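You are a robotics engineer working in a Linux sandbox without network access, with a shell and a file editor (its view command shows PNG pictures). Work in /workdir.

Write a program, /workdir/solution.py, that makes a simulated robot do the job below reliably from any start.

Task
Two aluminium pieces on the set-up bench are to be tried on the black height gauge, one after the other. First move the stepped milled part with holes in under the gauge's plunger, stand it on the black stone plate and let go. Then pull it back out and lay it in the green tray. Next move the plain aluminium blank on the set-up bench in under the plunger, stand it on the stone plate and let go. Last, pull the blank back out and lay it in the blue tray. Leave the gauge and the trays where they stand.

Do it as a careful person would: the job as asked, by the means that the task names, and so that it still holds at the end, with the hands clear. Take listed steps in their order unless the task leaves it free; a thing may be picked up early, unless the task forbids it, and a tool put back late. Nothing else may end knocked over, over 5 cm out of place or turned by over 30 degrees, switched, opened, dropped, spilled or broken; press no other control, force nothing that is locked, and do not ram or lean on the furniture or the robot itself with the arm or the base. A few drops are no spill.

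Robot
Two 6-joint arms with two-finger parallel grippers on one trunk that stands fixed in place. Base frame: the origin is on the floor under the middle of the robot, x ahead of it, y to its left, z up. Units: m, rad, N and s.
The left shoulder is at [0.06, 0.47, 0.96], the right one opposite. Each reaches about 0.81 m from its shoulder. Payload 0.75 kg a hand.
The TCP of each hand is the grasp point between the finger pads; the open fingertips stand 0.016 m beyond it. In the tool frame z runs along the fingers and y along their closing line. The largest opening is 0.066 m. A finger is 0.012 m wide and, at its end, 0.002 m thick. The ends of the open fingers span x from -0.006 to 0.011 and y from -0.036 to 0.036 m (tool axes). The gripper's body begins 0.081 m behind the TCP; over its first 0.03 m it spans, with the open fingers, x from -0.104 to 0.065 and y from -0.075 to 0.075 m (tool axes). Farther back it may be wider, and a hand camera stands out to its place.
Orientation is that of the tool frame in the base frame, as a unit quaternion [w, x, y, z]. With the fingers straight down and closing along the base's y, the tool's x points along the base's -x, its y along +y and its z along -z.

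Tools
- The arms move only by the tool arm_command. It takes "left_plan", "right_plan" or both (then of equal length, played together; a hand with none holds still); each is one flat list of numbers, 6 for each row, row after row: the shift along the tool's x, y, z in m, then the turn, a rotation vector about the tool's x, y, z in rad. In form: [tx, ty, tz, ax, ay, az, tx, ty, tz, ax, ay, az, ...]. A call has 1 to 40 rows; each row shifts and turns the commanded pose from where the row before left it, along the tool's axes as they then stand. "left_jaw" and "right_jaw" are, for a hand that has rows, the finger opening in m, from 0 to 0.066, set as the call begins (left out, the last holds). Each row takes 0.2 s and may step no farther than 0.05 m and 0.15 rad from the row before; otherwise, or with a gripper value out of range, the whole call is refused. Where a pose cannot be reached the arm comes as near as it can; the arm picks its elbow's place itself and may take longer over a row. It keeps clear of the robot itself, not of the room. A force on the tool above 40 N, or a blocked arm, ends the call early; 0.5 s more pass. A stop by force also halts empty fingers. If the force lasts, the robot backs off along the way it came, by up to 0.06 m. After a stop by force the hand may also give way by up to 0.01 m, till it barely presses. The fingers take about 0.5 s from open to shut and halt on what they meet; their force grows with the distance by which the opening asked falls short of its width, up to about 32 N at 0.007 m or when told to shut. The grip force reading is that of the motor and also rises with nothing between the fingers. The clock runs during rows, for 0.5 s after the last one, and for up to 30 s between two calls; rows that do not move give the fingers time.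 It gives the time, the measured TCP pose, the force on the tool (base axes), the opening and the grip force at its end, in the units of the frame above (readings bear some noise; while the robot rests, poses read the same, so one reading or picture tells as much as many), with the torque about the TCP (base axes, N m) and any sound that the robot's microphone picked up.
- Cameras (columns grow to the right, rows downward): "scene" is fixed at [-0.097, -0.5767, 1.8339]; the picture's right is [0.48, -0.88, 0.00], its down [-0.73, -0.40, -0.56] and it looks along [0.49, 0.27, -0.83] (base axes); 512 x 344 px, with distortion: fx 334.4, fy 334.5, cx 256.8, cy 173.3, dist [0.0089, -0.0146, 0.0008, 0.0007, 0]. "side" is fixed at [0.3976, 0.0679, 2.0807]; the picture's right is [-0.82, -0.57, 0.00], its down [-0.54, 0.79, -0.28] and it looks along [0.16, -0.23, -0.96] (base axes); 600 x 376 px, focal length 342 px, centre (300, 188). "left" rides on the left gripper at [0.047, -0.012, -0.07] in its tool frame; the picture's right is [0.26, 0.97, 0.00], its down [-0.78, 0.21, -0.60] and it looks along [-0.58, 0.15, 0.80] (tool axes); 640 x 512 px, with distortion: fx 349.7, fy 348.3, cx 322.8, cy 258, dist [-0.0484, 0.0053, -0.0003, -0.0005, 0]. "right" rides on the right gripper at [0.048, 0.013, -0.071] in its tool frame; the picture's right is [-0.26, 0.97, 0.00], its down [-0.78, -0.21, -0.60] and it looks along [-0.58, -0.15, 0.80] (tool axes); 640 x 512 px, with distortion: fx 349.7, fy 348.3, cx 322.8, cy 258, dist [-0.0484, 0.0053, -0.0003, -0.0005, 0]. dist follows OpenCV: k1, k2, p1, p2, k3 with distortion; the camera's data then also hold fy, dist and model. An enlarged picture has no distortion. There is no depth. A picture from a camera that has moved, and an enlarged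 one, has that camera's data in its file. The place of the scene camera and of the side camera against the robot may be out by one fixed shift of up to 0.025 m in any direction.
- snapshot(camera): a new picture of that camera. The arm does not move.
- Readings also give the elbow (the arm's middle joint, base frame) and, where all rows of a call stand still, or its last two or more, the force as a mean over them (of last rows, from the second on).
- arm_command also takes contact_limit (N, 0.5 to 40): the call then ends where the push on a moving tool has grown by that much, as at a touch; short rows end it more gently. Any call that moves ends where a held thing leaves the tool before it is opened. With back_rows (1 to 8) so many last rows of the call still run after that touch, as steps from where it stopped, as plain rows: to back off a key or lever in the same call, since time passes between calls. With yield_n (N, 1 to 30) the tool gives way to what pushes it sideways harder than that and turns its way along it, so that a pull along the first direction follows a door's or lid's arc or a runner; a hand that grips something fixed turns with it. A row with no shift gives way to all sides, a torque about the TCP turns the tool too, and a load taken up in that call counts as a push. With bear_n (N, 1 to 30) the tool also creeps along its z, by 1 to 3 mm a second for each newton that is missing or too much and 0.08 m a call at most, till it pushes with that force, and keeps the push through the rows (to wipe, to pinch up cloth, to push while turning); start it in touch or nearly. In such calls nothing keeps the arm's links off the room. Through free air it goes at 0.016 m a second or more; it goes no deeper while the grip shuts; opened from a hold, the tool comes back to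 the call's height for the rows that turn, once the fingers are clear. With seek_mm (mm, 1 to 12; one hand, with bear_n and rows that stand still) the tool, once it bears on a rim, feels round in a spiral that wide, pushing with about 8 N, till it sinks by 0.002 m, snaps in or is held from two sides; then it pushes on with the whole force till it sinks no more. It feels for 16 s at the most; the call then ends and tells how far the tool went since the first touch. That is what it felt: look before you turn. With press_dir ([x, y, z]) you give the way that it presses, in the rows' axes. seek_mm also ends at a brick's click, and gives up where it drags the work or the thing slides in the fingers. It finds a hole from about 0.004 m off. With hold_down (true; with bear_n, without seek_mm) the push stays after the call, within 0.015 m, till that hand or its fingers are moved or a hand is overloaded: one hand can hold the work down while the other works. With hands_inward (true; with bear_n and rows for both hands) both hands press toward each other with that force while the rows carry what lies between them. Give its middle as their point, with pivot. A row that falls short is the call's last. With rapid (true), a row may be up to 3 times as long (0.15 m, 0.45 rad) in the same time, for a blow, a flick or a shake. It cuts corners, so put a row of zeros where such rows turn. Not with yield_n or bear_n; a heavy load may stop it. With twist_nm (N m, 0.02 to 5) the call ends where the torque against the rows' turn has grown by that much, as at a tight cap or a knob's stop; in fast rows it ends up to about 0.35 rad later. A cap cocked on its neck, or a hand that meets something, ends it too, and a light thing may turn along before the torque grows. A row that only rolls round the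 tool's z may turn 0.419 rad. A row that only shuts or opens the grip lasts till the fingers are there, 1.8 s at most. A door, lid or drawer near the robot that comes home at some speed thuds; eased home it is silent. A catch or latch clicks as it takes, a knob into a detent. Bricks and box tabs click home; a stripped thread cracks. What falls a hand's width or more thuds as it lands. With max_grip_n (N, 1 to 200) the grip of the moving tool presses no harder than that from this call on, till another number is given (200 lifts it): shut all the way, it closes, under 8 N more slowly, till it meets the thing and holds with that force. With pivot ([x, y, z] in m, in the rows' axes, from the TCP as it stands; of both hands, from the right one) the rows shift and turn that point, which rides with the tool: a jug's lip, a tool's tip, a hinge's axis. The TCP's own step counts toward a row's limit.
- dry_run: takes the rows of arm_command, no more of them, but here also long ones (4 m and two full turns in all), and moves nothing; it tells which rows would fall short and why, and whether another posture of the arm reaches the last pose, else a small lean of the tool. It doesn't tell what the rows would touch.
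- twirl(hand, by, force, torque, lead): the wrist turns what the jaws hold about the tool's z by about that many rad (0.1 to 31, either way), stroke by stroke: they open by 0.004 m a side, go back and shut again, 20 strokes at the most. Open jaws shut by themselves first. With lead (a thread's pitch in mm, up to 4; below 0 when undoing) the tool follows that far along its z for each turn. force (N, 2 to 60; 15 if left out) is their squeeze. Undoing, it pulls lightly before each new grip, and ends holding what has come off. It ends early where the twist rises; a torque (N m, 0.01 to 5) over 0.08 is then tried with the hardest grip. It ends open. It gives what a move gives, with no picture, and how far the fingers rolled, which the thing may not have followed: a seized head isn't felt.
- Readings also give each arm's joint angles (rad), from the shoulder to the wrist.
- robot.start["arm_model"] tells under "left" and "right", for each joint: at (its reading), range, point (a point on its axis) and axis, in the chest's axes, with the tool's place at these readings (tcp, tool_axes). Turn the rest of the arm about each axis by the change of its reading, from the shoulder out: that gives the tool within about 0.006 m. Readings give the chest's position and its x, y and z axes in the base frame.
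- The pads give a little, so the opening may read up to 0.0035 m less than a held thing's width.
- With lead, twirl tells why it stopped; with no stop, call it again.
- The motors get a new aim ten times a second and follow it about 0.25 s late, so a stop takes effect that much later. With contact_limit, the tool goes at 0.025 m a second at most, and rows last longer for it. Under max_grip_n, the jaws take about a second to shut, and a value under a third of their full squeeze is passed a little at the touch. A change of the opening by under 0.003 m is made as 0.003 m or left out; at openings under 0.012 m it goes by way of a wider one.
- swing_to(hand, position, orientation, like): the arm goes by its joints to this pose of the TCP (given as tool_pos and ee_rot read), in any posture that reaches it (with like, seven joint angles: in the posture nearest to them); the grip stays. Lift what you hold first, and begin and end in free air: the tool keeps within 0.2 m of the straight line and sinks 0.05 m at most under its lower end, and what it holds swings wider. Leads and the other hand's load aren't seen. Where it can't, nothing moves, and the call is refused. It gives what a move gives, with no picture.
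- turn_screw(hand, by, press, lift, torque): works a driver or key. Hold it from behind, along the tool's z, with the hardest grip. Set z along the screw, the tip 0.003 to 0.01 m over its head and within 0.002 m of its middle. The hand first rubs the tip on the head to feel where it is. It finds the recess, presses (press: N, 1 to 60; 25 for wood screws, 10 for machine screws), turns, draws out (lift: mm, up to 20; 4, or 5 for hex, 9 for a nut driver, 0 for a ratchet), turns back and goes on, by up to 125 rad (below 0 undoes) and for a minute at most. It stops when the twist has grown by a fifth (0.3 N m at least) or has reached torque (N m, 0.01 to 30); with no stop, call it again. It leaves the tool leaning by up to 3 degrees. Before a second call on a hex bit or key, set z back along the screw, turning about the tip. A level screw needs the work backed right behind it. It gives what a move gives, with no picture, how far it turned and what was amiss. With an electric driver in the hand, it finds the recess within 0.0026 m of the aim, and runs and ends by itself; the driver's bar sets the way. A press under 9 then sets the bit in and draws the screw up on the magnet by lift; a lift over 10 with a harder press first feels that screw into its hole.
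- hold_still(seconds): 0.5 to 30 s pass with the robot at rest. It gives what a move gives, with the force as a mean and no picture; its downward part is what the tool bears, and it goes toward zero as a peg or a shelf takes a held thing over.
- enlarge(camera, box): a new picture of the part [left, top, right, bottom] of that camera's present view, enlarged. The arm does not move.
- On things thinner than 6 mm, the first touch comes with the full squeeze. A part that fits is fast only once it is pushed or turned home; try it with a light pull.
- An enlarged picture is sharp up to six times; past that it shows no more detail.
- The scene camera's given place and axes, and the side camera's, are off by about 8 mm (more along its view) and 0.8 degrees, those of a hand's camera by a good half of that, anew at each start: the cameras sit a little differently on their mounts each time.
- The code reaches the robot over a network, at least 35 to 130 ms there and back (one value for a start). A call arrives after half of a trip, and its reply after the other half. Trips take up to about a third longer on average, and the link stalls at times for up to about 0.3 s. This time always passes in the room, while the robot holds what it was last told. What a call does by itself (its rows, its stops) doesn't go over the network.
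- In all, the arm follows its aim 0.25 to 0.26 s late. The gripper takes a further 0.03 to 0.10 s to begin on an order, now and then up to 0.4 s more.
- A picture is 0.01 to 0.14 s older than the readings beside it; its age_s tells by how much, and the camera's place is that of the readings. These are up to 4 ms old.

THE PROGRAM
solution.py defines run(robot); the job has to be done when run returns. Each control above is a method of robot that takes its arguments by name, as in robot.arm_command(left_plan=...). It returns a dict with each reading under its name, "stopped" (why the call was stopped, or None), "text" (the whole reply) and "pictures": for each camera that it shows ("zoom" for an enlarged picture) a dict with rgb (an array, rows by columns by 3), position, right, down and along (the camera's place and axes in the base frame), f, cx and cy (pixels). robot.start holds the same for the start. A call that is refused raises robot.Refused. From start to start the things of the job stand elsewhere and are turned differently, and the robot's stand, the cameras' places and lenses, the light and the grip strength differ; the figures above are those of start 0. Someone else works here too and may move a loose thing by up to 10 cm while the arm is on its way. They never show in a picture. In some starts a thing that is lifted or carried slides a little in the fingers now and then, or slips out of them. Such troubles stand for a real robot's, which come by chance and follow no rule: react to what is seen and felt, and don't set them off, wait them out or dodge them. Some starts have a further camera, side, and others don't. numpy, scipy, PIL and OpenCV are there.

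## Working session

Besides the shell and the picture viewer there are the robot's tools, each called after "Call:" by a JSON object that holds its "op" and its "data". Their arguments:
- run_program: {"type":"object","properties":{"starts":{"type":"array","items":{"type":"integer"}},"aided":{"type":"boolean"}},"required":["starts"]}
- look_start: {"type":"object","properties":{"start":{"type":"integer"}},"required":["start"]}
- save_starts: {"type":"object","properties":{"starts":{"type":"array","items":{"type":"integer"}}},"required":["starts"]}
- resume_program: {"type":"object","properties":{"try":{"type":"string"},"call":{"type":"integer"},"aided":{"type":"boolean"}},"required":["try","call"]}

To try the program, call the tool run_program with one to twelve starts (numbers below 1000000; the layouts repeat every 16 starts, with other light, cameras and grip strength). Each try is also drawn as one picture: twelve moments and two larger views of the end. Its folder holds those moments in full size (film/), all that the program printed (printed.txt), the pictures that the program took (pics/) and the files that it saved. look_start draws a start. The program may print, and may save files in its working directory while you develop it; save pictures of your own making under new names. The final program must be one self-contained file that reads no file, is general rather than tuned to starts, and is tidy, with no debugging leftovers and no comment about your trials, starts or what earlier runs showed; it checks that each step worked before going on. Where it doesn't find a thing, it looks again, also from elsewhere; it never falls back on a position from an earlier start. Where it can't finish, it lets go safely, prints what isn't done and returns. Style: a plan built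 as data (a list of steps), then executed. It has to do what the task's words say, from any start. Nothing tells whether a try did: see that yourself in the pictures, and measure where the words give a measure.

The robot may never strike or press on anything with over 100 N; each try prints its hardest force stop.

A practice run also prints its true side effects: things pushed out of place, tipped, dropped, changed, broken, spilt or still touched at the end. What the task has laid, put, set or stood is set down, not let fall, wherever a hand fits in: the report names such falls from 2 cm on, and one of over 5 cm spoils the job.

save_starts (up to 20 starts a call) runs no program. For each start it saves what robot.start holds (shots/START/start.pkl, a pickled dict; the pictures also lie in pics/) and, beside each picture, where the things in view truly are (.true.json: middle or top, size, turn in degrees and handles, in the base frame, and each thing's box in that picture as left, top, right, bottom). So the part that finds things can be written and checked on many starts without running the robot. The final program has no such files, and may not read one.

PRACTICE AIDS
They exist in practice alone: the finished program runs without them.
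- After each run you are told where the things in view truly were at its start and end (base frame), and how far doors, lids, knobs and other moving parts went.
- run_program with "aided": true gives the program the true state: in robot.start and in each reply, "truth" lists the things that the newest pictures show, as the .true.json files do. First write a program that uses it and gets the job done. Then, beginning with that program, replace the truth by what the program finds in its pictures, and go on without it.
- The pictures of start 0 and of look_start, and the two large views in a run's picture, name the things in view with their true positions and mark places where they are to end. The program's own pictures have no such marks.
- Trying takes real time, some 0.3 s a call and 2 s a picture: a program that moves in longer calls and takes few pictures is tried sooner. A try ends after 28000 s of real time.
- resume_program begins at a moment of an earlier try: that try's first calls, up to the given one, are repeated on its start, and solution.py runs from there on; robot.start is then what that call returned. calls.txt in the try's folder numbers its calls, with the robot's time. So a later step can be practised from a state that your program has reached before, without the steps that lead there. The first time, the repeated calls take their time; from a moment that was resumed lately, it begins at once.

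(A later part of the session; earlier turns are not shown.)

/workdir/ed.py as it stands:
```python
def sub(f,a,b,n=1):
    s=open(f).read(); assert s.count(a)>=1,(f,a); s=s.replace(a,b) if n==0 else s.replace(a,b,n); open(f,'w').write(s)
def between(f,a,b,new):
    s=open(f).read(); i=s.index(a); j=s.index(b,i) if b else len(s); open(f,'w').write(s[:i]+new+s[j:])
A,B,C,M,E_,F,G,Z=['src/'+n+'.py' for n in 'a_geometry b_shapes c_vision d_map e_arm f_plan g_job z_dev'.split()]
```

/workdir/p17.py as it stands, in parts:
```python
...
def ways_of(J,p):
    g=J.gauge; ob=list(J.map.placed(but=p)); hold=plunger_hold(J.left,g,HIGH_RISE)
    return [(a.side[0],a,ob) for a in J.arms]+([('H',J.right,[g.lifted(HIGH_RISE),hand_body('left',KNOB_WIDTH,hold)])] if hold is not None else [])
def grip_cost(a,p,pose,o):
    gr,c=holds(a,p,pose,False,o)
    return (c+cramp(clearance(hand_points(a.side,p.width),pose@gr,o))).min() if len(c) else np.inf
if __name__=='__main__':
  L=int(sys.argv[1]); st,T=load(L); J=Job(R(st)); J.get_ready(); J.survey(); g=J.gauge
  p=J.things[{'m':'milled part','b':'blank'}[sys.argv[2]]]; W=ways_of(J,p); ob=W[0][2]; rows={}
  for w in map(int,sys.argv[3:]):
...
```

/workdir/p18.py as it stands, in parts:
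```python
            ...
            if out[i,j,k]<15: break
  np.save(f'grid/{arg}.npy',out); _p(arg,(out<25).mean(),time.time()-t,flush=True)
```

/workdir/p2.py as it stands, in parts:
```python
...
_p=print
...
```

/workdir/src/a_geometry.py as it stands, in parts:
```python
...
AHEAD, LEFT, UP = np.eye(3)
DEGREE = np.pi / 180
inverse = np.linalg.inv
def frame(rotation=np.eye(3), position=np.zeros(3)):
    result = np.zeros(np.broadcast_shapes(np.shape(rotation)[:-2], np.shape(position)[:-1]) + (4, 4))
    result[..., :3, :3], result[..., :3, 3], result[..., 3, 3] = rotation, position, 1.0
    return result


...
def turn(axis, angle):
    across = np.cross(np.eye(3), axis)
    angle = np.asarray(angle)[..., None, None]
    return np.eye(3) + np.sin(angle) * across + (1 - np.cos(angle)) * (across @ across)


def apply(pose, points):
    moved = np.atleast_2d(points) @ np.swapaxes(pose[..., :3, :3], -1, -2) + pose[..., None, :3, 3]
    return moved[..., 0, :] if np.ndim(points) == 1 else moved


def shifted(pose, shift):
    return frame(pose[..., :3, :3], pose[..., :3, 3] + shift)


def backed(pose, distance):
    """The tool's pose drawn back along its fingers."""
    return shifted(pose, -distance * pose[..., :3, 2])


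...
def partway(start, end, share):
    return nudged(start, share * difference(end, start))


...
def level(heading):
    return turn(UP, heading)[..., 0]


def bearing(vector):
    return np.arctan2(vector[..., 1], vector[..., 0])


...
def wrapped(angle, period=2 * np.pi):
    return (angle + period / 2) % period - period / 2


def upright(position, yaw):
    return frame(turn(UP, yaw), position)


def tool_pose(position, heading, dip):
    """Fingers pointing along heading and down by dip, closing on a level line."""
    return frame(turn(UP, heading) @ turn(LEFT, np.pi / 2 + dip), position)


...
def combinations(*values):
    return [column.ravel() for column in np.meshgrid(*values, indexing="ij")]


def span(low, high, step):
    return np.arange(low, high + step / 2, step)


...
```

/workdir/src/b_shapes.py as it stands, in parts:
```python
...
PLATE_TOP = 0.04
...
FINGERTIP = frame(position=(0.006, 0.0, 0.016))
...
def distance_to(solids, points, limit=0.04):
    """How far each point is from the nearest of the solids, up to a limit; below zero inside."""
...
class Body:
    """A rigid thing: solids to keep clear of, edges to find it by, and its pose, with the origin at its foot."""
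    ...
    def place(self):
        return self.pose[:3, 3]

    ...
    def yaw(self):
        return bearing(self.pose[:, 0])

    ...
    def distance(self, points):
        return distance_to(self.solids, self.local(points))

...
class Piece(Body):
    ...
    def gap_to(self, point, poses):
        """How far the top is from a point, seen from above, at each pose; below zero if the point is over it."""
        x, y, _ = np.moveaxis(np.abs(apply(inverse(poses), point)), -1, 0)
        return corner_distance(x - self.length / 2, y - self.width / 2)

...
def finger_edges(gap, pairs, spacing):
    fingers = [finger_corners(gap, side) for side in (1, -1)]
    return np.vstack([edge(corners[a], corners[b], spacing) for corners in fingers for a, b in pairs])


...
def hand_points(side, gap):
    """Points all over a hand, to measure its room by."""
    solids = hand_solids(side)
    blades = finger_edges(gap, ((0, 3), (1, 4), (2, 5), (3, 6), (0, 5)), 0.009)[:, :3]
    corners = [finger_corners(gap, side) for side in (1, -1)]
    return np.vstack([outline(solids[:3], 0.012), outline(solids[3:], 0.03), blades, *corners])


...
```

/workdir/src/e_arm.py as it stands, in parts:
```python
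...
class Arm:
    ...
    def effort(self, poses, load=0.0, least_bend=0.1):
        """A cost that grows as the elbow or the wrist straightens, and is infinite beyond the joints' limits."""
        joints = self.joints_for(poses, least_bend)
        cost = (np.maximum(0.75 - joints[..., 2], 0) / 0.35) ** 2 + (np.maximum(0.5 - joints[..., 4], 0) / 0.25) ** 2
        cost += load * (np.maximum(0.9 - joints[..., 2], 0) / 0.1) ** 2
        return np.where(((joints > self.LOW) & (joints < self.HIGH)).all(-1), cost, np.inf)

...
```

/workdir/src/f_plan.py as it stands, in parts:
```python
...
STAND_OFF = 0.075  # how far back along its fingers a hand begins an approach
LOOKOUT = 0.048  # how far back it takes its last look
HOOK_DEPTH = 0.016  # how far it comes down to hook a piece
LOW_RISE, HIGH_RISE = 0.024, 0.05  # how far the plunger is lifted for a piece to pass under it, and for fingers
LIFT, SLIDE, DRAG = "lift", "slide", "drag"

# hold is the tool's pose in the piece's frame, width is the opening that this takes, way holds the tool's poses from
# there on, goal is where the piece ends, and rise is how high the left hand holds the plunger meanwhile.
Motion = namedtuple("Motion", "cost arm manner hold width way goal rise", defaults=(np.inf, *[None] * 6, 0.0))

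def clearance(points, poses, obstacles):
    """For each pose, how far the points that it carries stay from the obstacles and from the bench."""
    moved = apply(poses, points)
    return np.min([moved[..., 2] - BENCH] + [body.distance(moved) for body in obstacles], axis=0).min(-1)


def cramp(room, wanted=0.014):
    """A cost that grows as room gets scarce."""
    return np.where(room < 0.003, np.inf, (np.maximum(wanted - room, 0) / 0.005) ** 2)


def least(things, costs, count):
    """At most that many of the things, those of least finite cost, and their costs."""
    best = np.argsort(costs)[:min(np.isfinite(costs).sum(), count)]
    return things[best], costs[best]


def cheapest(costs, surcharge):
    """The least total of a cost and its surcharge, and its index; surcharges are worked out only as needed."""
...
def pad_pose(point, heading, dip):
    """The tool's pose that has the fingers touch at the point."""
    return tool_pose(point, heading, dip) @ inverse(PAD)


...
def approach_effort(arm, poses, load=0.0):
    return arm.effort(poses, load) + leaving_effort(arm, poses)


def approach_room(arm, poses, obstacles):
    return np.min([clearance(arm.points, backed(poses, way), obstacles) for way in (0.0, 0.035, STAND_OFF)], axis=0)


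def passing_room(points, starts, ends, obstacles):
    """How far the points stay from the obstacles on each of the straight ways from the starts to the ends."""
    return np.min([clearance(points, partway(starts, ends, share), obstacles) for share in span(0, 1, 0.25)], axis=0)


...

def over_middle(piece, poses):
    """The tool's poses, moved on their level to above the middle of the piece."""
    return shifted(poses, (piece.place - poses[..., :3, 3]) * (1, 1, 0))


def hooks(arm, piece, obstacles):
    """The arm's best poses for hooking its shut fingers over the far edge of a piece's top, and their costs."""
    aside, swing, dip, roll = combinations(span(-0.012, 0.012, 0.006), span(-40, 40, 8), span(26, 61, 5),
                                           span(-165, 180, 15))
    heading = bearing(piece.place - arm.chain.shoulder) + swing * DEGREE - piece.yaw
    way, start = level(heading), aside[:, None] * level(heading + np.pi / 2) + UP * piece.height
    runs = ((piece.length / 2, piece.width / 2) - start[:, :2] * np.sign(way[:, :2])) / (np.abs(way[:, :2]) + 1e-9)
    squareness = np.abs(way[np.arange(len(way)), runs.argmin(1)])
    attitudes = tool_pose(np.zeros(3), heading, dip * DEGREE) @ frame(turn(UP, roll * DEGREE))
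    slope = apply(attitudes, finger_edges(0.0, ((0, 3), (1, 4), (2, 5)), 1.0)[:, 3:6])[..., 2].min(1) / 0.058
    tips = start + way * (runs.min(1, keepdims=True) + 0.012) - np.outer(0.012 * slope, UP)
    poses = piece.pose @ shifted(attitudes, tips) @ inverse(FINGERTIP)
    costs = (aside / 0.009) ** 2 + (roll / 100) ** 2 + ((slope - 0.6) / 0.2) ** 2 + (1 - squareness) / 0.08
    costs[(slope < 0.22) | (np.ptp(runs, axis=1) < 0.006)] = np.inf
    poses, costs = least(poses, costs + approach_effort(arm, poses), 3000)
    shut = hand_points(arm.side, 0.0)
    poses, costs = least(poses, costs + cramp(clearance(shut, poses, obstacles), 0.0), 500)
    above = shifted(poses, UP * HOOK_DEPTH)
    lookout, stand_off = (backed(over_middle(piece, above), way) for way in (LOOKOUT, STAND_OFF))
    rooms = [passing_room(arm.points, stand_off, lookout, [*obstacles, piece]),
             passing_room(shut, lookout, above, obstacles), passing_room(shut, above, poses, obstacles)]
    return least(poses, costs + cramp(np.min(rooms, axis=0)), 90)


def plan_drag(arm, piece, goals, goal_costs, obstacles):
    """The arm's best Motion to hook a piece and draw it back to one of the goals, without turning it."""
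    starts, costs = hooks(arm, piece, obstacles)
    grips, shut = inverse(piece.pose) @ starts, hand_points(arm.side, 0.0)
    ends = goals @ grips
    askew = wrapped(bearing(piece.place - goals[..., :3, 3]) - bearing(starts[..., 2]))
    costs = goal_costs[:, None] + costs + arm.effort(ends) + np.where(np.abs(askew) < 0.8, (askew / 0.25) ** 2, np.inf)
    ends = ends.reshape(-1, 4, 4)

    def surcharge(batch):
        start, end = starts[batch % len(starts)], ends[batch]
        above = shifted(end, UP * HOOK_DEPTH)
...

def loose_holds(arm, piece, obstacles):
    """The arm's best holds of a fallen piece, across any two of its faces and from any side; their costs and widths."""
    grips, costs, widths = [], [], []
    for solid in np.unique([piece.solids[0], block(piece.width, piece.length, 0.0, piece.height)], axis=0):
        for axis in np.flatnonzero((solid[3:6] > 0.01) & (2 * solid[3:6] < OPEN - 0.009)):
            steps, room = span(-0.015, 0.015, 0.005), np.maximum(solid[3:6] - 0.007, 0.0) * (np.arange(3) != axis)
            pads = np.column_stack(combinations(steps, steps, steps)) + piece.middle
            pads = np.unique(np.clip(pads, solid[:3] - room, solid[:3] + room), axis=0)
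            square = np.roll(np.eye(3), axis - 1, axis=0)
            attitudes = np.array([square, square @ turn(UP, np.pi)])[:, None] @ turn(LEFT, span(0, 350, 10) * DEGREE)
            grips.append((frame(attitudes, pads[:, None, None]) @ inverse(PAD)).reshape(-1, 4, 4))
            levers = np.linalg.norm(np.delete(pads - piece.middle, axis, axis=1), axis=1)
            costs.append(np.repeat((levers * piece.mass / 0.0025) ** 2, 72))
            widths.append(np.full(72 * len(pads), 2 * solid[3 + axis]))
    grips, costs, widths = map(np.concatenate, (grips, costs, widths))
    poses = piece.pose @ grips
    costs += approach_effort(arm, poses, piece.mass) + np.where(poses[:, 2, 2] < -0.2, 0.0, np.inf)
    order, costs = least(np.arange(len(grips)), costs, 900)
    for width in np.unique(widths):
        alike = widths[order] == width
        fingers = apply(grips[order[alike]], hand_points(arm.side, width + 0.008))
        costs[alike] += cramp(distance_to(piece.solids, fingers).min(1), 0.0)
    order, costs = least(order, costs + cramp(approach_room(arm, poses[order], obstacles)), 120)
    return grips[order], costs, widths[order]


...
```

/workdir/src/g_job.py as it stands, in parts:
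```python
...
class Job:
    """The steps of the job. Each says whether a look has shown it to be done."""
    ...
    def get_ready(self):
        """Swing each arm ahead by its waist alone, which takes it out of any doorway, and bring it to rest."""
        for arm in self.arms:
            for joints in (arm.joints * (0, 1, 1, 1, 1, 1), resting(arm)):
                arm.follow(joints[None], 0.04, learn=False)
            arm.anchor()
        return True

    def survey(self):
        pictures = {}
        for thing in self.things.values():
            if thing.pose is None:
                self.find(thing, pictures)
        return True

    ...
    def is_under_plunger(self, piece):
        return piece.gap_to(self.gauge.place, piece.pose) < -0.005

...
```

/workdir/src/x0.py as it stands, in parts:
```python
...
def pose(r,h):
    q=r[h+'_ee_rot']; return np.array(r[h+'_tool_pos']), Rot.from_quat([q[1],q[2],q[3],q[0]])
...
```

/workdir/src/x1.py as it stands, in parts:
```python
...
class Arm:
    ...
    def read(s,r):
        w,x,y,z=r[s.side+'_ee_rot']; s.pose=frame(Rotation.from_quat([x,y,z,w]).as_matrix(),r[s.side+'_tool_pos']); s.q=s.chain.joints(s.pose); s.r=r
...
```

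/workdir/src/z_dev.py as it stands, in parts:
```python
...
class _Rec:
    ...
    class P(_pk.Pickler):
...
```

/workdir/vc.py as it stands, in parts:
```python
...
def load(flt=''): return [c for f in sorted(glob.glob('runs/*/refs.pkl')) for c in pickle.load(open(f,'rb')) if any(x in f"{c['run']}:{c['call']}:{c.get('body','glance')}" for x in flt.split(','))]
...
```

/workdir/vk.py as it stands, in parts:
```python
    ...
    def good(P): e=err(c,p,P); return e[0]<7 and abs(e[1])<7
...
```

```bash
cd /workdir && cat > p19.py <<'EOF'
# p19.py Lm yaw... : which stuck poses can one push make grippable
exec(open('p17.py').read().split("if __name__=='__main__':\n  L")[0])
XS,YS,WS=np.arange(-50,61,10),np.arange(-50,71,10),np.arange(-90,90,15)
from scipy.interpolate import RegularGridInterpolator as RG
def push_paths(p,C=.04):
    q,a,phi=combinations(range(4),(-.75,-.4,0,.4,.75),(-30,-15,0,15,30))
    half=np.where(q%2,p.width,p.length)/2; side=np.where(q%2,p.length,p.width)/2
    nrm=level(q*np.pi/2); r=nrm*half[:,None]+level((q+1)*np.pi/2)*(a*side)[:,None]
    f=-level(q*np.pi/2+phi*DEGREE); spin=np.cross(r,f)[:,2]/C**2+1e-6
    s=span(0,.05,.01)[:,None]/np.linalg.norm(f+spin[:,None]*np.cross(UP,r),axis=1)
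    centre=np.cross(UP,f)/spin[:,None]
    return r,nrm,upright(centre,s*spin)@frame(position=-centre),np.c_[q,a,phi]
def try_push(J,p,good):
    g=J.gauge; r,nrm,M,info=push_paths(p); P=p.pose@M; under=J.is_under_plunger(p)
    loc=inverse(g.pose)@P; ok=good(np.stack([loc[...,0,3]*1e3,loc[...,1,3]*1e3,np.degrees(wrapped(bearing(loc[...,0]),np.pi))],-1))>.6
    gaps=p.gap_to(g.place,P); off=np.maximum.accumulate(gaps>0,0); free=~(off&(gaps<min(.003,gaps[0,0]-.001)))
    free&=clearance(p.raised,P,[Body('c',g.solids[3:4],pose=g.pose)])>0
    ok&=np.minimum.accumulate(free,0); res=[]
    for arm in J.arms[::-1]:
        shut=hand_points(arm.side,0.)
        sw,dip,roll=combinations(span(-45,45,9),span(20,60,8),span(-180,150,30))
        att=tool_pose(np.zeros(3),bearing(p.place-arm.chain.shoulder)+sw*DEGREE,dip*DEGREE)@frame(turn(UP,roll*DEGREE))@inverse(FINGERTIP)
        for i in np.flatnonzero(ok.any(0)):
            k=ok[:,i].argmax(); z=UP*(p.height-.012)
            s=shifted(att,apply(p.pose,r[i]+z+nrm[i]*.01)); e=shifted(att,apply(P[k,i],r[i]+z+nrm[i]*.004))
            m=np.isfinite(arm.effort(s)+arm.effort(e)); s,e=s[m],e[m]
            if not len(s): continue
            m=(clearance(shut,e,[g])>.003); s,e=s[m],e[m]
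            if not len(s): continue
            m=(clearance(shut,s,[g,p])>.003)&(clearance(shut,partway(s,e,.5),[g])>.003); s,e=s[m],e[m]
            if not len(s): continue
            m=(clearance(shut,backed(s,.03),[g,p])>.003)&(clearance(shut,backed(s,.06),[g,p])>.003); s,e=s[m],e[m]
            if len(s): res.append((arm.side[0],info[i],k,len(s)))
        if res: break
    return res
if __name__=='__main__':
  arg=sys.argv[1]; L=int(arg[:-1]); st,T=load(L); J=Job(R(st)); J.get_ready(); J.survey(); g=J.gauge
  G_=(np.load(f'grid/{arg}.npy')<25)*1.; good=RG((XS,YS,np.r_[WS,90]),np.concatenate([G_,G_[...,:1]],2),bounds_error=False,fill_value=0)
  p=J.things[{'m':'milled part','b':'blank'}[arg[-1]]]; W=ways_of(J,p); ob=W[0][2]; rows={}
  for w in map(int,sys.argv[2:]):
    for x in (40,25,10,-5,-20):
        s=''
        for y in (60,45,30,15,0,-15,-30):
            p.pose=g.pose@upright((x/1e3,y/1e3,PLATE_TOP),w*DEGREE); t=''
            if p.distance(apply(g.pose,(0,.106,.043)))<.014 or abs(p.gap_to(g.place,p.pose))<.004: s+='     .'; continue
            for n,a,o in W:
                if grip_cost(a,p,p.pose,o)<25: t='o'; break
            if not t:
                if any(hooks(a,p,ob)[1].min(initial=99)<25 for a in J.arms): t='d'
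                res=try_push(J,p,good)
                if res: t+=res[0][0].upper()+str(len(res))
            s+=(('_' if p.gap_to(g.place,p.pose)<.004 else '')+(t or '#')).rjust(6)
        rows[x]=rows.get(x,'')+s+' |'
  _p(arg,sys.argv[2:],(g.place[:2]*1e3).round()); [_p(f'{x:4d}',r) for x,r in rows.items()]
EOF
time ( (python3 p19.py 6m 30 60 90; python3 p19.py 8m 30 60 90;  python3 p19.py 1m 30 60 90) > o1.txt 2>&1 & (python3 p19.py 6b 30 60 90; python3 p19.py 7b 30 60 90; python3 p19.py 3m 30 60 90) > o2.txt 2>&1; wait); cat o1.txt o2.txt | head -50
```

```text
6m ['30', '60', '90'] [670.  77.]
  40      #     #     #     #     #     #     # |     #     #     #     #     #     #     # |     #     #     #     #     #     #     # |
  25      #     d    L1     .     .    L1     o |     #     d     #     .     #     #    L1 |     .     #     #     #     #     #     # |
  10      o   dL3     d    _o   _L7     .     o |     .     d     .   _L4   _L9     .     o |     .     o     .     .     .     .     . |
  -5      .     o     o     .    _o     .     o |     .   dL4   dL4     .    _o    _o     . |     .     o     . _dL34    _o _dL20     . |
 -20      .     o     o     o     .     .     o |     .     o     o     o     .    _o     o |     .     o     o     o     o     o     o |
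8m ['30', '60', '90'] [648.  75.]
  40      #     #     #     #    L1    R1    L8 |     #     #     #     #     #     #     o |     #     #     #     #     #     #     # |
  25     L1     #    L1     .     .     o     o |     #     #     #     .    L5     o     o |     .     #     d     #     #     #    R1 |
  10      o   dL5     d    _o    _o     .     o |     .     d     .  _L10    _o     .     o |     .     o     .     .     .     .     . |
  -5      .     o     o     .    _o     .     o |     .   dL5   dL4     .    _o    _o     . |     .     o     . _dL39    _o _dL40     . |
 -20      .     o     o     o    _o     .     o |     .     o     o     o     .    _o     o |     .     o     o     o     o     o     o |
1m ['30', '60', '90'] [620. -68.]
  40      #    R1    R4    R9   dR6  dR10     o |     #     #    R6   R10  dR24     o     o |     #     #    L1    L8     o     o     o |
  25     R2    L3   L13     .     .     o     o |     #    L1     o     .     o     o     o |     .     #    L4     o     o     o     o |
  10      o   dL8     #    _o    _o     .     o |     .     o     .    _o    _o     .     o |     .     o     .     .     .     .     . |
  -5      .     o     o     .    _o     .     o |     .  dL17     o     .    _o    _o     . |     .     o     .    _o    _o    _o     . |
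 -20      .     o     o     o     .     .     o |     .     o     o     o     .    _o     o |     .     o     o     o     o     o     o |
6b ['30', '60', '90'] [670.  77.]
  40      #     #     #     .   _L1     #     o |     #     #     #     .     #     #     # |     #     #     #     #     #     #     # |
  25     L2    L2     .  _L11  _L12     .     o |     #    L1     .    _#     .    L4     o |     .     #     .     .     .     .     . |
  10      o   dL6    _o    _o    _o    _o     o |     .     .    _#   _L4    _o    _o     . |     .     o    _o   _L2   _L3   _L1   _L2 |
  -5      .     o     .    _o    _o    _o     . |     .     .  _dL8    _o    _o    _o    _o |     .     o    _o _dL19  _L16   _L9   _L8 |
 -20      .     o     o     .    _o    _o    _o |     .   dL2     o     .    _o    _o    _o |     .   dL4 _dL25 _dL24  _L28 _dL28 _dL17 |
7b ['30', '60', '90'] [638. 125.]
  40      #    L4     o     .    _o     #     o |     #     #     #     .     #     #     # |     #     #     #     #     #     #     # |
  25     L3    L8     .    _o    _o     .     o |     #    L1     .   _L2     .    L1     o |     .     #     .     .     .     .     . |
  10      o    L6    _o    _o    _o    _o     o |     .     .   _L6  _L11   _L9    _o     . |     .     o    _o  _L16  _L12  _dL2  _dL1 |
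  -5      .     o     .    _o    _o    _o     . |     .     .  _L14  _L22    _o    _o    _o |     .     o    _o  _L32  _L19 _dL11 _dL11 |
 -20      .     o     o     .    _o    _o    _o |     .   dL6   dL9     .    _o    _o    _o |     .  dL15 _dL43 _dL30  _L29 _dL33 _dL33 |
3m ['30', '60', '90'] [620.  34.]
  40      #    L4    L9    L5     o     o     o |     #     #    L5     o     o     o     o |     #     #    L3    L4    L5    L2   dL2 |
  25    L15  dL15     o     .     .     o     o |     #   dL4     o     .     o     o     o |     .     #    L7   L17   L22     o     o |
  10      o     o     o    _o    _o     .     o |     .   L10     .    _o    _o     .     o |     .     o     .     .     .     .     . |
  -5      .     o     o     .    _o     .     o |     .     o     o     .    _o    _o     . |     .     o     .    _o    _o    _o     . |
 -20      .     o     o     o     .     .     o |     .     o     o     o     .    _o     o |     .     o     o     o     o     o     o |
real	1m16.806s
user	1m59.747s
sys	0m2.281s
```

```bash
cd /workdir && cat >> p19.py <<'EOF'
EOF
cat > p20.py <<'EOF'
# p20.py Lm yaw... : skewed pinches
exec(open('p17.py').read().split("if __name__=='__main__':\n  L")[0])
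def pinch(arm,p,ob):
    q,skew,dip,back,side=combinations(range(4),span(-55,55,5),span(18,42,3),span(-.005,.025,.005),span(-.012,.012,.004))
    pts=UP*(p.height-.011)-back[:,None]*level(q*np.pi/2)+side[:,None]*level(q*np.pi/2+skew*DEGREE+np.pi/2)
    G_=pad_pose(pts,q*np.pi/2+skew*DEGREE,dip*DEGREE); P=p.pose@G_
    half=np.where(q%2,p.width,p.length)/2; wide=np.where(q%2,p.length,p.width)/2
    deep=(half-back)*np.cos(skew*DEGREE)-wide*np.abs(np.sin(skew*DEGREE))+.005
    c=approach_effort(arm,P); c[deep<.004]=np.inf
    i=np.flatnonzero(np.isfinite(c))
    if not len(i): return None
    i=i[clearance(arm.points,P[i],ob)>.004]
    if not len(i): return None
    i=i[approach_room(arm,P[i],ob+[p])>.004]
    return np.abs(skew[i]).min() if len(i) else None
if __name__=='__main__':
  arg=sys.argv[1]; L=int(arg[:-1]); st,T=load(L); J=Job(R(st)); J.get_ready(); J.survey(); g=J.gauge
  p=J.things[{'m':'milled part','b':'blank'}[arg[-1]]]; W=ways_of(J,p); ob=W[0][2]; rows={}
  for w in map(int,sys.argv[2:]):
    for x in (40,25,10,-5,-20):
        s=''
        for y in (60,45,30,15,0,-15,-30):
            p.pose=g.pose@upright((x/1e3,y/1e3,PLATE_TOP),w*DEGREE); t=''
            if p.distance(apply(g.pose,(0,.106,.043)))<.014 or abs(p.gap_to(g.place,p.pose))<.004: s+='     .'; continue
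            for n,a,o in W:
                if grip_cost(a,p,p.pose,o)<25: t='o'; break
            if not t:
                for n,a,o in W:
                    k=pinch(a,p,o)
                    if k is not None: t=f'{n}{k:.0f}'; break
            s+=(('_' if p.gap_to(g.place,p.pose)<.004 else '')+(t or '#')).rjust(6)
        rows[x]=rows.get(x,'')+s+' |'
  _p(arg,sys.argv[2:],(g.place[:2]*1e3).round()); [_p(f'{x:4d}',r) for x,r in rows.items()]
EOF
time ( (python3 p20.py 6m 30 60 90; python3 p20.py 8m 30 60 90;  python3 p20.py 1m 30 60 90) > o1.txt 2>&1 & (python3 p20.py 6b 30 60 90; python3 p20.py 3m 30 60 90) > o2.txt 2>&1; wait); cat o1.txt o2.txt | head -50
```

```text
6m ['30', '60', '90'] [670.  77.]
  40      #     #     #     #     #     #     # |     #     #     #     #     #     #     # |     #     #     #     #     #     #     # |
  25      #   l25   l20     .     .   l25     o |     #     #     #     .     #     #   r10 |     .     #     #    l0    l0    l0     # |
  10      o    l5   l15    _o  _l20     .     o |     .     #     .   _l5   _l5     .     o |     .     o     .     .     .     .     . |
  -5      .     o     o     .    _o     .     o |     .   l30    l0     .    _o    _o     . |     .     o     .   _l0    _o  _r40     . |
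 -20      .     o     o     o     .     .     o |     .     o     o     o     .    _o     o |     .     o     o     o     o     o     o |
8m ['30', '60', '90'] [648.  75.]
  40      #     #     #     #     #     #    r0 |     #     #     #     #     #     #     o |     #     #     #     #     #     #     # |
  25      #   l25   l20     .     .     o     o |   l40     #     #     .     #     o     o |     .    l5     #    l0    l0    l0   r35 |
  10      o    l5   l10    _o    _o     .     o |     .     #     .   _l5    _o     .     o |     .     o     .     .     .     .     . |
  -5      .     o     o     .    _o     .     o |     .   l30    l0     .    _o    _o     . |     .     o     .   _l0    _o  _r25     . |
 -20      .     o     o     o    _o     .     o |     .     o     o     o     .    _o     o |     .     o     o     o     o     o     o |
1m ['30', '60', '90'] [620. -68.]
  40      #     #     #   r15    r5    r5     o |     #     #    r0    r0    r0     o     o |     #     #   r10   r10     o     o     o |
  25      #    r5    r0     .     .     o     o |     #     #     o     .     o     o     o |     .   r10    r5     o     o     o     o |
  10      o    r0    r0    _o    _o     .     o |     .     o     .    _o    _o     .     o |     .     o     .     .     .     .     . |
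  -5      .     o     o     .    _o     .     o |     .    r0     o     .    _o    _o     . |     .     o     .    _o    _o    _o     . |
 -20      .     o     o     o     .     .     o |     .     o     o     o     .    _o     o |     .     o     o     o     o     o     o |
6b ['30', '60', '90'] [670.  77.]
  40      #     #     #     .    _#     #     o |     #     #     #     .     #     #     # |     #     #     #     #     #     #     # |
  25      #     #     .    _#    _#     .     o |     #     #     .    _#     .     #     o |     .   l15     .     .     .     .     . |
  10      o     #    _o    _o    _o    _o     o |     .     .    _#    _#    _o    _o     . |     .     o    _o    _#    _#    _#    _# |
  -5      .     o     .    _o    _o    _o     . |     .     .    _#    _o    _o    _o    _o |     .     o    _o    _#    _#    _#    _# |
 -20      .     o     o     .    _o    _o    _o |     .     #     o     .    _o    _o    _o |     .     #    _#    _#    _#    _#    _# |
3m ['30', '60', '90'] [620.  34.]
  40      #     #     #   r15     o     o     o |     #     #     #     o     o     o     o |     #     #     #   H30   r25   r20   r15 |
  25      #    r5     o     .     .     o     o |   l40     #     o     .     o     o     o |     .    l0     #   r20   r15     o     o |
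  10      o     o     o    _o    _o     .     o |     .   r25     .    _o    _o     .     o |     .     o     .     .     .     .     . |
  -5      .     o     o     .    _o     .     o |     .     o     o     .    _o    _o     . |     .     o     .    _o    _o    _o     . |
 -20      .     o     o     o     .     .     o |     .     o     o     o     .    _o     o |     .     o     o     o     o     o     o |
real	0m44.066s
user	1m11.414s
sys	0m4.857s
```

```bash
cd /workdir && cat > e1.py <<'EOF'
from ed import *
sub(F,'''LIFT, SLIDE, DRAG = "lift", "slide", "drag"

# hold is the tool's pose in the piece's frame, width is the opening that this takes, way holds the tool's poses from
# there on, goal is where the piece ends, and rise is how high the left hand holds the plunger meanwhile.
''','''SPREAD = 0.04  # how far from its middle a sliding piece bears on what is under it
LIFT, SLIDE, DRAG, PUSH = "lift", "slide", "drag", "push"

# hold is the pose that the tool makes for, in the piece's frame, and width is the opening that it takes. way holds the
# tool's poses from there on; with shut fingers, they too are in the piece's frame. goal is where the piece ends, and
# rise is how high the left hand holds the plunger meanwhile.
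''')
between(F,'def over_middle(piece, poses):','def loose_holds','''def over_middle(piece, poses):
    """The tool's poses, moved on their level to above the middle of the piece."""
    return shifted(poses, (piece.place - poses[..., :3, 3]) * (1, 1, 0))


def pointing(tip, heading, dip, roll):
    """The tool's pose that has the shut fingers end at tip."""
    return tool_pose(tip, heading, dip) @ frame(turn(UP, roll)) @ inverse(FINGERTIP)


def hooks(arm, piece, obstacles):
    """The arm's best poses for hooking its shut fingers over the far edge of a piece's top, and their costs."""
    aside, swing, dip, roll = combinations(span(-0.012, 0.012, 0.006), span(-40, 40, 8), span(26, 61, 5),
                                           span(-165, 180, 15))
    heading = bearing(piece.place - arm.chain.shoulder) + swing * DEGREE - piece.yaw
    way, start = level(heading), aside[:, None] * level(heading + np.pi / 2) + UP * piece.height
    runs = ((piece.length / 2, piece.width / 2) - start[:, :2] * np.sign(way[:, :2])) / (np.abs(way[:, :2]) + 1e-9)
    squareness = np.abs(way[np.arange(len(way)), runs.argmin(1)])
    poses = pointing(np.zeros(3), heading, dip * DEGREE, roll * DEGREE)
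    slope = apply(poses @ FINGERTIP, finger_edges(0.0, ((0, 3), (1, 4), (2, 5)), 1.0)[:, 3:6])[..., 2].min(1) / 0.058
    poses = piece.pose @ shifted(poses, start + way * (runs.min(1, keepdims=True) + 0.012) - np.outer(0.012 * slope, UP))
    costs = (aside / 0.009) ** 2 + (roll / 100) ** 2 + ((slope - 0.6) / 0.2) ** 2 + (1 - squareness) / 0.08
    costs[(slope < 0.22) | (np.ptp(runs, axis=1) < 0.006)] = np.inf
    poses, costs = least(poses, costs + approach_effort(arm, poses), 3000)
    shut = hand_points(arm.side, 0.0)
    poses, costs = least(poses, costs + cramp(clearance(shut, poses, obstacles), 0.0), 500)
    above = shifted(poses, UP * HOOK_DEPTH)
    lookout, stand_off = (backed(over_middle(piece, above), way) for way in (LOOKOUT, STAND_OFF))
    rooms = [passing_room(arm.points, stand_off, lookout, [*obstacles, piece]),
             passing_room(shut, lookout, above, obstacles), passing_room(shut, above, poses, obstacles)]
    return least(poses, costs + cramp(np.min(rooms, axis=0)), 90)


def plan_drag(arm, piece, goals, goal_costs, obstacles):
    """The arm's best Motion to hook a piece and draw it back to one of the goals, without turning it."""
    starts, costs = hooks(arm, piece, obstacles)
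    ends, shut = goals @ inverse(piece.pose) @ starts, hand_points(arm.side, 0.0)
    askew = wrapped(bearing(piece.place - goals[..., :3, 3]) - bearing(starts[..., 2]))
    costs = goal_costs[:, None] + costs + arm.effort(ends) + np.where(np.abs(askew) < 0.8, (askew / 0.25) ** 2, np.inf)
    ends = ends.reshape(-1, 4, 4)

    def surcharge(batch):
        start, end = starts[batch % len(starts)], ends[batch]
        above = shifted(end, UP * HOOK_DEPTH)
        away = backed(above, STAND_OFF)
        rooms = [passing_room(shut, start, end, obstacles), passing_room(shut, above, away, obstacles)]
        return cramp(np.min([*rooms, clearance(arm.points, away, obstacles)], axis=0))

    cost, best = cheapest(costs.ravel(), surcharge)
    if np.isinf(cost):
        return Motion()
    goal, hook = divmod(best, len(starts))
    way = np.array([shifted(starts[hook], UP * HOOK_DEPTH), starts[hook], ends[best]])
    back = inverse(piece.pose)
    return Motion(cost, arm, DRAG, back @ over_middle(piece, way[0]), 0.0, back @ way, goals[goal, 0])


def pushes(arm, piece, obstacles):
    """The Motions in which the arm's shut fingers push against a side of a piece, which turns as it slides."""
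    swing, dip, roll = combinations(span(-45, 45, 9), span(20, 60, 8), span(-150, 180, 30))
    slant, run = combinations(span(-30, 30, 15), (0.012, 0.024, 0.036))
    shut, back = hand_points(arm.side, 0.0), inverse(piece.pose)
    for side, share in zip(*combinations(np.arange(4) * np.pi / 2, span(-0.75, 0.75, 0.375))):
        point = (level(side) + share * level(side + np.pi / 2)) * (piece.length / 2, piece.width / 2, 0.0)
        point += UP * (piece.height - 0.013)
        tip = apply(piece.pose, point + 0.011 * level(side))
        starts = pointing(tip, bearing(tip - arm.chain.shoulder) + swing * DEGREE, dip * DEGREE, roll * DEGREE)
        starts, costs = least(starts, approach_effort(arm, starts) + (roll / 100) ** 2, len(starts))
        starts, costs = least(starts, costs + cramp(clearance(shut, starts, [*obstacles, piece]), 0.0), 100)
        lookout = backed(starts, LOOKOUT)
        rooms = [passing_room(arm.points, backed(starts, STAND_OFF), lookout, [*obstacles, piece]),
                 passing_room(shut, lookout, starts, obstacles)]
        starts, costs = least(starts, costs + cramp(np.min(rooms, axis=0)), 20)
        force = side + np.pi + slant * DEGREE
        yaws = run * np.cross(point, level(force))[:, 2] / SPREAD ** 2
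        goals = piece.pose @ upright(run[:, None] * level(force + yaws / 2), yaws)
        for goal, extra in zip(goals, (slant / 20) ** 2) if len(starts) else ():
            ends = shifted(starts, apply(goal, point + 0.003 * level(side)) - tip)
            away = backed(ends, STAND_OFF)
            rooms = [passing_room(shut, starts, ends, obstacles), passing_room(shut, ends, away, obstacles),
                     clearance(arm.points, away, obstacles)]
            totals = costs + extra + arm.effort(ends) + cramp(np.min(rooms, axis=0))
            totals[distance_to(piece.solids, apply(inverse(goal) @ ends, shut)).min(1) < -0.004] = np.inf
            if np.isfinite(totals.min()):
                way = back @ np.array([starts[totals.argmin()], ends[totals.argmin()]])
                yield Motion(totals.min(), arm, PUSH, way[0], 0.0, way, goal)


''')
EOF
python3 e1.py && grep -n "slope = " src/f_plan.py
```

```text
155:    slope = apply(poses @ FINGERTIP, finger_edges(0.0, ((0, 3), (1, 4), (2, 5)), 1.0)[:, 3:6])[..., 2].min(1) / 0.058
```

```bash
cd /workdir && cat src/d_map.py; cat src/z_dev.py; cat rake.py
```

```text
# --------------------------------------------------------------------------
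# The map: where the things, the cameras and the hands truly are
# --------------------------------------------------------------------------

LEVEL_STEP = np.array([0.003, 0.003, 0.0, 0.0, 0.0, 0.06])  # about how far the nearest upright guess is off


def merit(fit, body):
    """How believable a fit of the body is."""
    return fit.quality[body] - fit.strain


class Map:
    """One Kalman filter over the places of the bodies and the errors of the eyes, which are cameras and arms."""

    def __init__(self, bodies):
        self.bodies, self.rows, self.spread = bodies, {}, np.zeros((0, 0))
        self.misses = {body: [] for body in bodies}  # where a close look has not found it

    def loosen(self, part, doubt, keep=0.0):
        """Keep only that share of the part's old doubt and its ties to the others, and add a new doubt."""
        if part not in self.rows:
            self.rows[part] = len(self.spread) + np.arange(len(doubt))
            self.spread = np.pad(self.spread, (0, len(doubt)))
        rows = self.rows[part]
        self.spread[:, rows] *= keep
        self.spread.T[:, rows] *= keep
        self.spread[rows, rows] += np.square(doubt)

    def placed(self, but=None):
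        return {body: body.pose for body in self.bodies if body.pose is not None and body is not but}

    def prior(self, view, placed):
        """How the camera and the bodies hang on the filter's numbers, and the covariance that this gives them."""
        slopes = np.zeros((6 + 6 * len(placed), len(self.spread)))
        slopes[:6, self.rows[view.eye]] = view.eye.slopes()
        for i, body in enumerate(placed):
            slopes[6 + 6 * i + np.arange(6), self.rows[body]] = 1.0
        noise = np.r_[[0.0007] * 3, [0.002] * 3, [0.0006, 0.0006, 1e-5, 1e-5, 1e-5, 0.004] * len(placed)]
        return slopes, slopes @ self.spread @ slopes.T + np.diag(noise ** 2)

    def learn(self, fit):
        """Pass what a fit has shown on to the bodies and the eyes."""
        slopes, prior = self.prior(fit.view, fit.placed)
        gain = self.spread @ slopes.T @ inverse(prior)
        self.spread -= gain @ (prior - fit.spread) @ gain.T
        self.spread = (self.spread + self.spread.T) / 2
        for part, rows in self.rows.items():
            part.adjust(gain[rows] @ fit.change)

    def fit(self, view, placed):
        return find_camera(view, self.prior(view, placed)[1], placed)

    def look(self, view, body):
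        """A view made ready for seeking the body: its camera is fitted to the other bodies."""
        others = self.placed(but=body)
        known = self.fit(view, others)
        return view, self.prior(view, others)[1], known.camera if known.overall > SEEN else view.pose

    def search(self, view, body, centre, radius):
        """The best fit of the body, upright within radius of centre; None if the view shows no place for it."""
        poses = self.standing(view, body, centre, radius)
        found = find_body([self.look(view, body)], self.placed(but=body), body, poses, LEVEL_STEP) if len(poses) else []
        return max((fits[0] for fits in found), key=lambda fit: merit(fit, body), default=None)

    def search_fallen(self, looks, piece, radius):
        """Adopt the pose of a piece, any way up, that all the looks bear out best; say whether there is one."""
        def belief(fits):
            return np.mean([merit(fit, piece) for fit in fits]) - 0.07 * (tilt_of(fits[0].placed[piece]) > 0.001)

        guesses = ((self.standing(looks[-1][0], piece, piece.place, radius), LEVEL_STEP),
                   (self.tumbled(piece, piece.place, radius), np.repeat([0.003, 0.09], 3)))
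        found = [fits for poses, step in guesses if len(poses)
                 for fits in find_body(looks, self.placed(but=piece), piece, poses, step)]
        best = max(found, key=belief)
        if belief(best) > 0.45:
            self.adopt(best[-1], piece)
        return belief(best) > 0.45

    def adopt(self, fit, body):
        """Put the body where a search has found it."""
        body.pose = fit.placed[body]
        self.loosen(body, body.doubt(0.1, 0.5))
        placed = self.placed()
        self.learn(refine(fit.view, self.prior(fit.view, placed)[1], fit.camera, placed, (3, 2, 2)))

    def sight(self, view, body, radius, enough=SEEN):
        """Look for the body in a view, first where it should be and then within radius; learn from it if it shows."""
        fit = self.fit(view, {body: body.pose, **self.placed(but=body)})
        if merit(fit, body) < body.sure and not body.is_tilted:
            other = self.search(view, body, body.place, radius)
            if other and merit(other, body) > max(merit(fit, body) + 0.05, SEEN):
                self.adopt(other, body)
                return True
        if merit(fit, body) > enough:
            self.learn(fit)
        return merit(fit, body) > enough

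    def floor(self, points):
        """The height of the bench, or of the tray or plate that lies on it, under each of the points."""
        heights = np.full(np.shape(points)[:-1], BENCH)
        for stand in self.placed():
            if isinstance(stand, Stand):
                heights = np.maximum(heights, stand.height_under(points))
        return heights

    def is_level(self, places, radius):
        """Whether the floor is of one height all round each of the places."""
        return np.ptp(self.floor(places[:, None] + level(span(0, 315, 45) * DEGREE) * radius), axis=1) == 0

    def tumbled(self, piece, centre, radius):
        """Poses of a piece any way up within radius of centre, let down so that they rest on two sides."""
        cells, steps = span(-0.16, 0.16, 0.002), span(-radius, radius, 0.007)
        ground = self.floor(centre + np.stack(np.meshgrid(cells, cells, 0.0), -1)[:, :, 0]).astype(np.float32)
        spots, sides = np.column_stack(combinations(steps, steps)), level(span(0, 315, 45) * DEGREE)
        poses = []
        for attitude in frame(Rotation.random(4000, 0).as_matrix()) @ frame(position=-piece.middle):
            points = apply(attitude, piece.points)
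            points = points[points[:, 2] < 0.008]
            rises = look_up(ground, (spots[:, None] + points[:, :2] - cells[0]) / 0.002) - points[:, 2]
            touching = rises > rises.max(1, keepdims=True) - 0.007
            steady = (touching @ (points @ sides.T > 0).astype(np.float32)).all(1)
            poses.append(shifted(attitude, np.c_[spots + centre[:2], rises.max(1) - 0.002][steady]))
        return np.concatenate(poses)

    def standing(self, view, body, centre, radius):
        """Upright poses that the body could have, in view and within reach of the job."""
        steps = span(-radius, radius, 0.005 if isinstance(body, Piece) else 0.007)
        spots = np.column_stack(combinations(centre[0] + steps, centre[1] + steps, BENCH))
        if isinstance(body, Piece):
            spots[:, 2] = self.floor(spots)
        keep = view.shows(spots + UP * 0.02) & (np.abs(spots[:, :2] - WORK_MIDDLE) < WORK_HALF).all(1)
        for other in self.placed(but=body):
            keep &= other.distance(spots + UP * 0.016) > 0.014
        for miss in self.misses[body] if isinstance(view.eye, FixedCamera) else []:
            keep &= np.linalg.norm(spots - miss, axis=1) > 0.025
        if body.colour is not None:
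            ring = level(span(0, 315, 45) * DEGREE) * 0.08
            keep &= view.coloured(spots[:, None] + ring, body.colour).mean(1) > 0.6
        return upright(spots[keep, None], body.yaws + (0.0 if body.pose is None else body.yaw)).reshape(-1, 4, 4)


class FixedCamera:
    """A camera that stands in the room, a little off its given place."""

    DOUBT = np.array([0.015] * 3 + [0.012] * 3)

    def __init__(self, robot, name, chart):
        self.robot, self.name = robot, name
        self.picture = robot.start["pictures"][name]
        self.pose = camera_pose(self.picture)
        chart.loosen(self, self.DOUBT)

    def slopes(self):
        return np.eye(6)

    def adjust(self, change):
        self.pose = nudged(self.pose, change)

    def enlarged(self, centre, radius):
        """An enlarged picture of what lies within radius of centre; None if that is out of sight."""
        x, y, depth = apply(inverse(self.pose), centre)
        size = np.array(self.picture["rgb"].shape[1::-1])
        pixel = np.array([x, y]) / depth * self.picture["f"] + (self.picture["cx"], self.picture["cy"])
        if depth < 0.1 or np.any(np.abs(pixel - size / 2) > size / 2 + 0.5 * radius / depth * self.picture["f"]):
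            return None
        half = size / size[1] * np.clip(radius / depth * self.picture["f"], size[1] / 12, size[1] / 2)
        pixel = np.clip(pixel, half, size - half)
        corners = np.r_[pixel - half, pixel + half].round().astype(int).tolist()
        return self.robot.enlarge(camera=self.name, box=corners)["pictures"]["zoom"]

    def view(self, picture):
        return View(picture, self, self.pose)


import pickle as _pk, traceback as _tb
_EV=[]; _CALLS=[]; _TRUTH={}
def _ev(*a): _EV.append(f'[{len(_CALLS)}] '+' '.join(map(str,a)))
def _f(v,k=1e3): return ','.join(f'{x*k:.0f}' for x in np.ravel(v))
def _tr(r):
    for t in reversed(r.get('truth') or []): _TRUTH[t['name']]=t
class _Rec:
    def __init__(s,r): s.r=r; s.start=r.start; s.Refused=r.Refused; _tr(r.start)
    def __getattr__(s,n):
        def call(**k):
            r=getattr(s.r,n)(**k); _CALLS.append((n,k,r)); _tr(r)
            if r.get('stopped') or any('reach' in x for x in r): _ev('STOP',str(r.get('stopped'))[:110],{x:r[x] for x in r if 'reach' in x},[r[s+'_joint angles'][3] for s in('right','left') if s+'_plan' in k or k.get('hand')==s])
            if 'sound' in r: _ev('SOUND',r['sound'])
            return r
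        return call
def _wrap(cls,name,after):
    old=cls.__dict__[name]; static=isinstance(old,staticmethod); old=getattr(cls,name)
    def new(*a,**k):
        n=len(_CALLS); r=old(*a,**k); after(r,n,*a,**k); return r
    setattr(cls,name,staticmethod(new) if static else new)
def _rel(body,M):
    t=_TRUTH.get({'blank':'aluminium blank'}.get(body.name,body.name)); g=_TRUTH.get('gauge plate')
    if not(t and g and 'centre' in t and M.bodies[1].pose is not None): return ''
    return f"true {_f(np.array(t['centre'][:2])-g['top'][:2])};{wrapped(t['yaw']+90,180):.0f} z{t['foot_top_z'][0]:.3f} tilt{t.get('tilt')}"
def _est(b,M): return f"est {_f((apply(b.pose,UP*getattr(b,'height',0)/2)-M.bodies[1].place)[:2])};{np.degrees(wrapped(b.yaw,np.pi)):.0f}"+(f' TILT{tilt_of(b.pose)/DEGREE:.0f}' if b.is_tilted else '') if M.bodies[1].pose is not None else ''
_sight=Map.sight; _FITS=[]
_wrap(Map,'learn',lambda r,n,M,fit:_FITS.append(fit))
def _s(M,view,body,radius,*x):
    a=view.eye; rel=inverse(body.pose)@a.pose; _FITS.clear(); ok=_sight(M,view,body,radius,*x)
    _ev('  see',a.side[0],body.name[:6],f'q{_FITS[-1].quality[body]:.2f}' if ok else 'FAIL','jump',_f((inverse(body.pose)@a.pose)[:3,3]-rel[:3,3]),_est(body,M) if isinstance(body,Piece) else '',_rel(body,M),'plunger %s'%_TRUTH['gauge plunger']['now'] if _TRUTH.get('gauge plunger',{}).get('now') else ''); return ok
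Map.sight=_s
_wrap(Job,'find',lambda r,n,J,b,p=None:_ev('found',b.name,f'q{_FITS[-1].quality[b]:.2f}',_FITS[-1].view.eye.__dict__.get('name','hand'),_est(b,J.map),_rel(b,J.map)))
_wrap(Arm,'settle',lambda r,n,a,pose,tolerance=0,tries=0:_ev('    settle',a.side[0],len(_CALLS)-n,'err',_f(difference(a.pose,pose)[:3]),'bend %.2f pitch %.2f'%(a.joints[2],a.joints[4]),'F',_f(_CALLS[-1][2].get(a.side+'_wrist_force',[]),1)))
_wrap(Arm,'jaw',lambda r,n,a,o,f=0:_ev('   jaw',a.side[0],_f(a.gap),_CALLS[-1][2][a.side+'_gripper_force']))
def _desc(m,J):
    dip=lambda P: np.degrees(np.arcsin(-P[2,2])); g=m.goal[:3,3]; ref=min([J.gauge,J.things['green tray'],J.things['blue tray']],key=lambda b:np.linalg.norm(b.place-g))
    return f"{'W' if len(m.way)>1 else dict(lift='C',slide='S',drag='D')[m.manner]}{m.arm.side[0]} P{m.rise*1e3:.0f} c{m.cost:.0f} d{dip(m.hold):.0f}/{dip(m.way[-1]):.0f} h{np.degrees(wrapped(bearing(m.hold[:,2]),np.pi)):.0f} b{np.hypot(*(m.hold@PAD)[:2,3])*1e3:.0f} {ref.name[:2]}({_f((g-ref.place)[:2])};{np.degrees(wrapped(bearing(m.goal[:,0]),np.pi)):.0f})"+(f' w{m.width*1e3:.0f} to tilt {tilt_of(m.goal)/DEGREE:.0f}' if J.things['blank'].is_tilted or J.things['milled part'].is_tilted else '')
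_mv=Job.move
def _m(J,piece,plan):
    last=[None]
    def p():
        m=plan(); d=_desc(m,J) if m.arm else 'none'
        _ev('PLAN',piece.name[:6],d); return m
    return _mv(J,piece,p)
Job.move=_m
_gl=Job.glance
def _g(J,a):
    p=a.pose; _FITS.clear(); _gl(J,a); _ev('  glance',f'q{_FITS[-1].overall:.2f} jump '+_f((a.pose-p)[:3,3]) if _FITS else 'none',_rel(a.held.body,J.map),'est',_f((a.pose@inverse(a.held.hold))[:3,3]-J.gauge.place))
Job.glance=_g
_wrap(Job,'drag',lambda r,n,J,a,p,h,e:_ev('DRAGGED',_est(p,J.map)))
_print=print
def print(*a):
    _ev(*a)
    if a[0]!='Done:': _print(*a)
_STATES={}; _CASES=[]; _RESUME=None; _UNTIL=99
import io as _io
def _dump(o):
    class P(_pk.Pickler):
        def persistent_id(s,x):
            if type(x).__name__=='_Rec': return 'robot'
            if isinstance(x,type) and globals().get(x.__name__) is x and x.__module__==Job.__module__: return x.__name__
    f=_io.BytesIO(); P(f).dump(o); return f.getvalue()
def _load(b,robot):
    class U(_pk.Unpickler):
        def persistent_load(s,x): return robot if x=='robot' else globals()[x]
    return U(_io.BytesIO(b)).load()
_hv=Job.hand_view
def _h(J,arm):
    v=_hv(J,arm); M=J.map; pl=M.placed()
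    _CASES.append(dict(call=len(_CALLS),side=arm.side,pose=v.pose,mount=arm.mount,gap=arm.gap,joints=arm.joints,errors=arm.errors,prior=M.prior(v,pl)[1],placed={b.name:p for b,p in pl.items()},
        held=arm.held and (arm.held.body.name,arm.held.hold),screens=[(b.name,p) for b,p in v.screens.items()])); return v
Job.hand_view=_h
_s0=Map.sight
def _s1(M,view,body,radius,*x):
    ok=_s0(M,view,body,radius,*x)
    if _CASES: _CASES[-1].update(body=body.name,radius=radius,ok=ok,after=(view.eye.pose@view.eye.mount,body.pose))
    return ok
Map.sight=_s1
_sf=Map.search_fallen; _FALLS=[]; _CHEAT=False
def _sf1(M,looks,piece,radius):
    t=_TRUTH.get({'blank':'aluminium blank'}.get(piece.name,piece.name)); old=Map.tumbled; centre=t and np.array(t['centre'])-_TRUTH['gauge plate']['top']+UP*.04+M.bodies[1].place
    _FALLS.append(dict(call=len(_CALLS),name=piece.name,guess=piece.pose,placed={b.name:p for b,p in M.placed().items()},t=t,centre=centre,
        looks=[({k:x for k,x in v.__dict__.items() if k not in('eye','screens')},v.eye.__dict__.get('name',v.eye.__dict__.get('side')),pr,cam) for v,pr,cam in looks]))
    _pk.dump(_FALLS,open('falls.pkl','wb'))
    if _CHEAT:
        a,b=combinations(span(0,355,5)*DEGREE,span(0,175,5)*DEGREE)
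        Map.tumbled=lambda *x: frame(turn(UP,a)@turn(AHEAD,t['tilt']*DEGREE)@turn(UP,b),centre)@frame(position=-UP*piece.height/2)
    ok=_sf(M,looks,piece,radius); Map.tumbled=old; _ev('FALLEN',ok,len(looks),_est(piece,M),_rel(piece,M)); return ok
Map.search_fallen=_sf1
def _step(i,step):
    def act(J,*a):
        if i>_UNTIL: raise SystemExit
        if i not in _STATES: _STATES[i]=(len(_CALLS),_dump(J))
        return step.action(J,*a)
    return step._replace(action=act)
PLAN[:]=[_step(i,s) for i,s in enumerate(PLAN)]
_run=run
def run(robot):
    global Job
    try:
        rec=_Rec(robot)
        if _RESUME:
            n,b=_pk.load(open(_RESUME[0]+'/states.pkl','rb'))[_RESUME[1]]; J=_load(b,rec); _CALLS.extend([('old',{},{})]*n); del PLAN[:_RESUME[1]]
            for b,new in zip(J.map.bodies,(Tray("blue tray",2),Gauge(),Tray("green tray",1),milled_part(),blank())): b.__dict__.update({**new.__dict__,'pose':b.pose})
            Job.__new__=staticmethod(lambda c,r:J); Job.__init__=lambda s,r:None
        _run(rec)
    except SystemExit: pass
    except Exception: _ev(_tb.format_exc()); _print(_tb.format_exc()[-600:])
    finally:
        if type(robot).__name__!='Replay':
            open('ev.txt','w').write('\n'.join(_EV)+'\n'); _pk.dump((robot.start,_CALLS),open('calls.pkl','wb')); _pk.dump(_STATES,open('states.pkl','wb')); _pk.dump(_CASES,open('cases.pkl','wb'))
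def _rake(J,piece):
    arm=J.nearest_arm(piece); J.look_at(arm,piece)
    def plan():
        d,a=combinations((.03,.04),bearing(arm.chain.shoulder-piece.place)+span(-40,40,20)*DEGREE)
        goals,costs=J.unblocked(piece,*free_goals(piece,shifted(piece.pose,level(a)*d[:,None]),0*d,J.map.placed(but=piece)))
        return plan_drag(arm,piece,goals,costs,J.obstacles(arm,piece))
    m=J.move(piece,plan); J.look_at(arm,piece); _ev('RAKED',piece.name,m.cost)
def _exp(J,piece,tray):
    for p in (piece,J.things['blank']): attempt(_rake,J,p)
    goals=J.gauge.pose@upright(np.array([-.01,-.04,PLATE_TOP]),span(-20,20,10)*DEGREE)
    attempt(J.move,piece,lambda:J.best_motion(piece,piece.pose,(goals[:,None],np.abs(span(-2,2,1)))))
    attempt(_rake,J,piece)
    raise SystemExit
PLAN[2]=PLAN[2]._replace(action=_exp)
```

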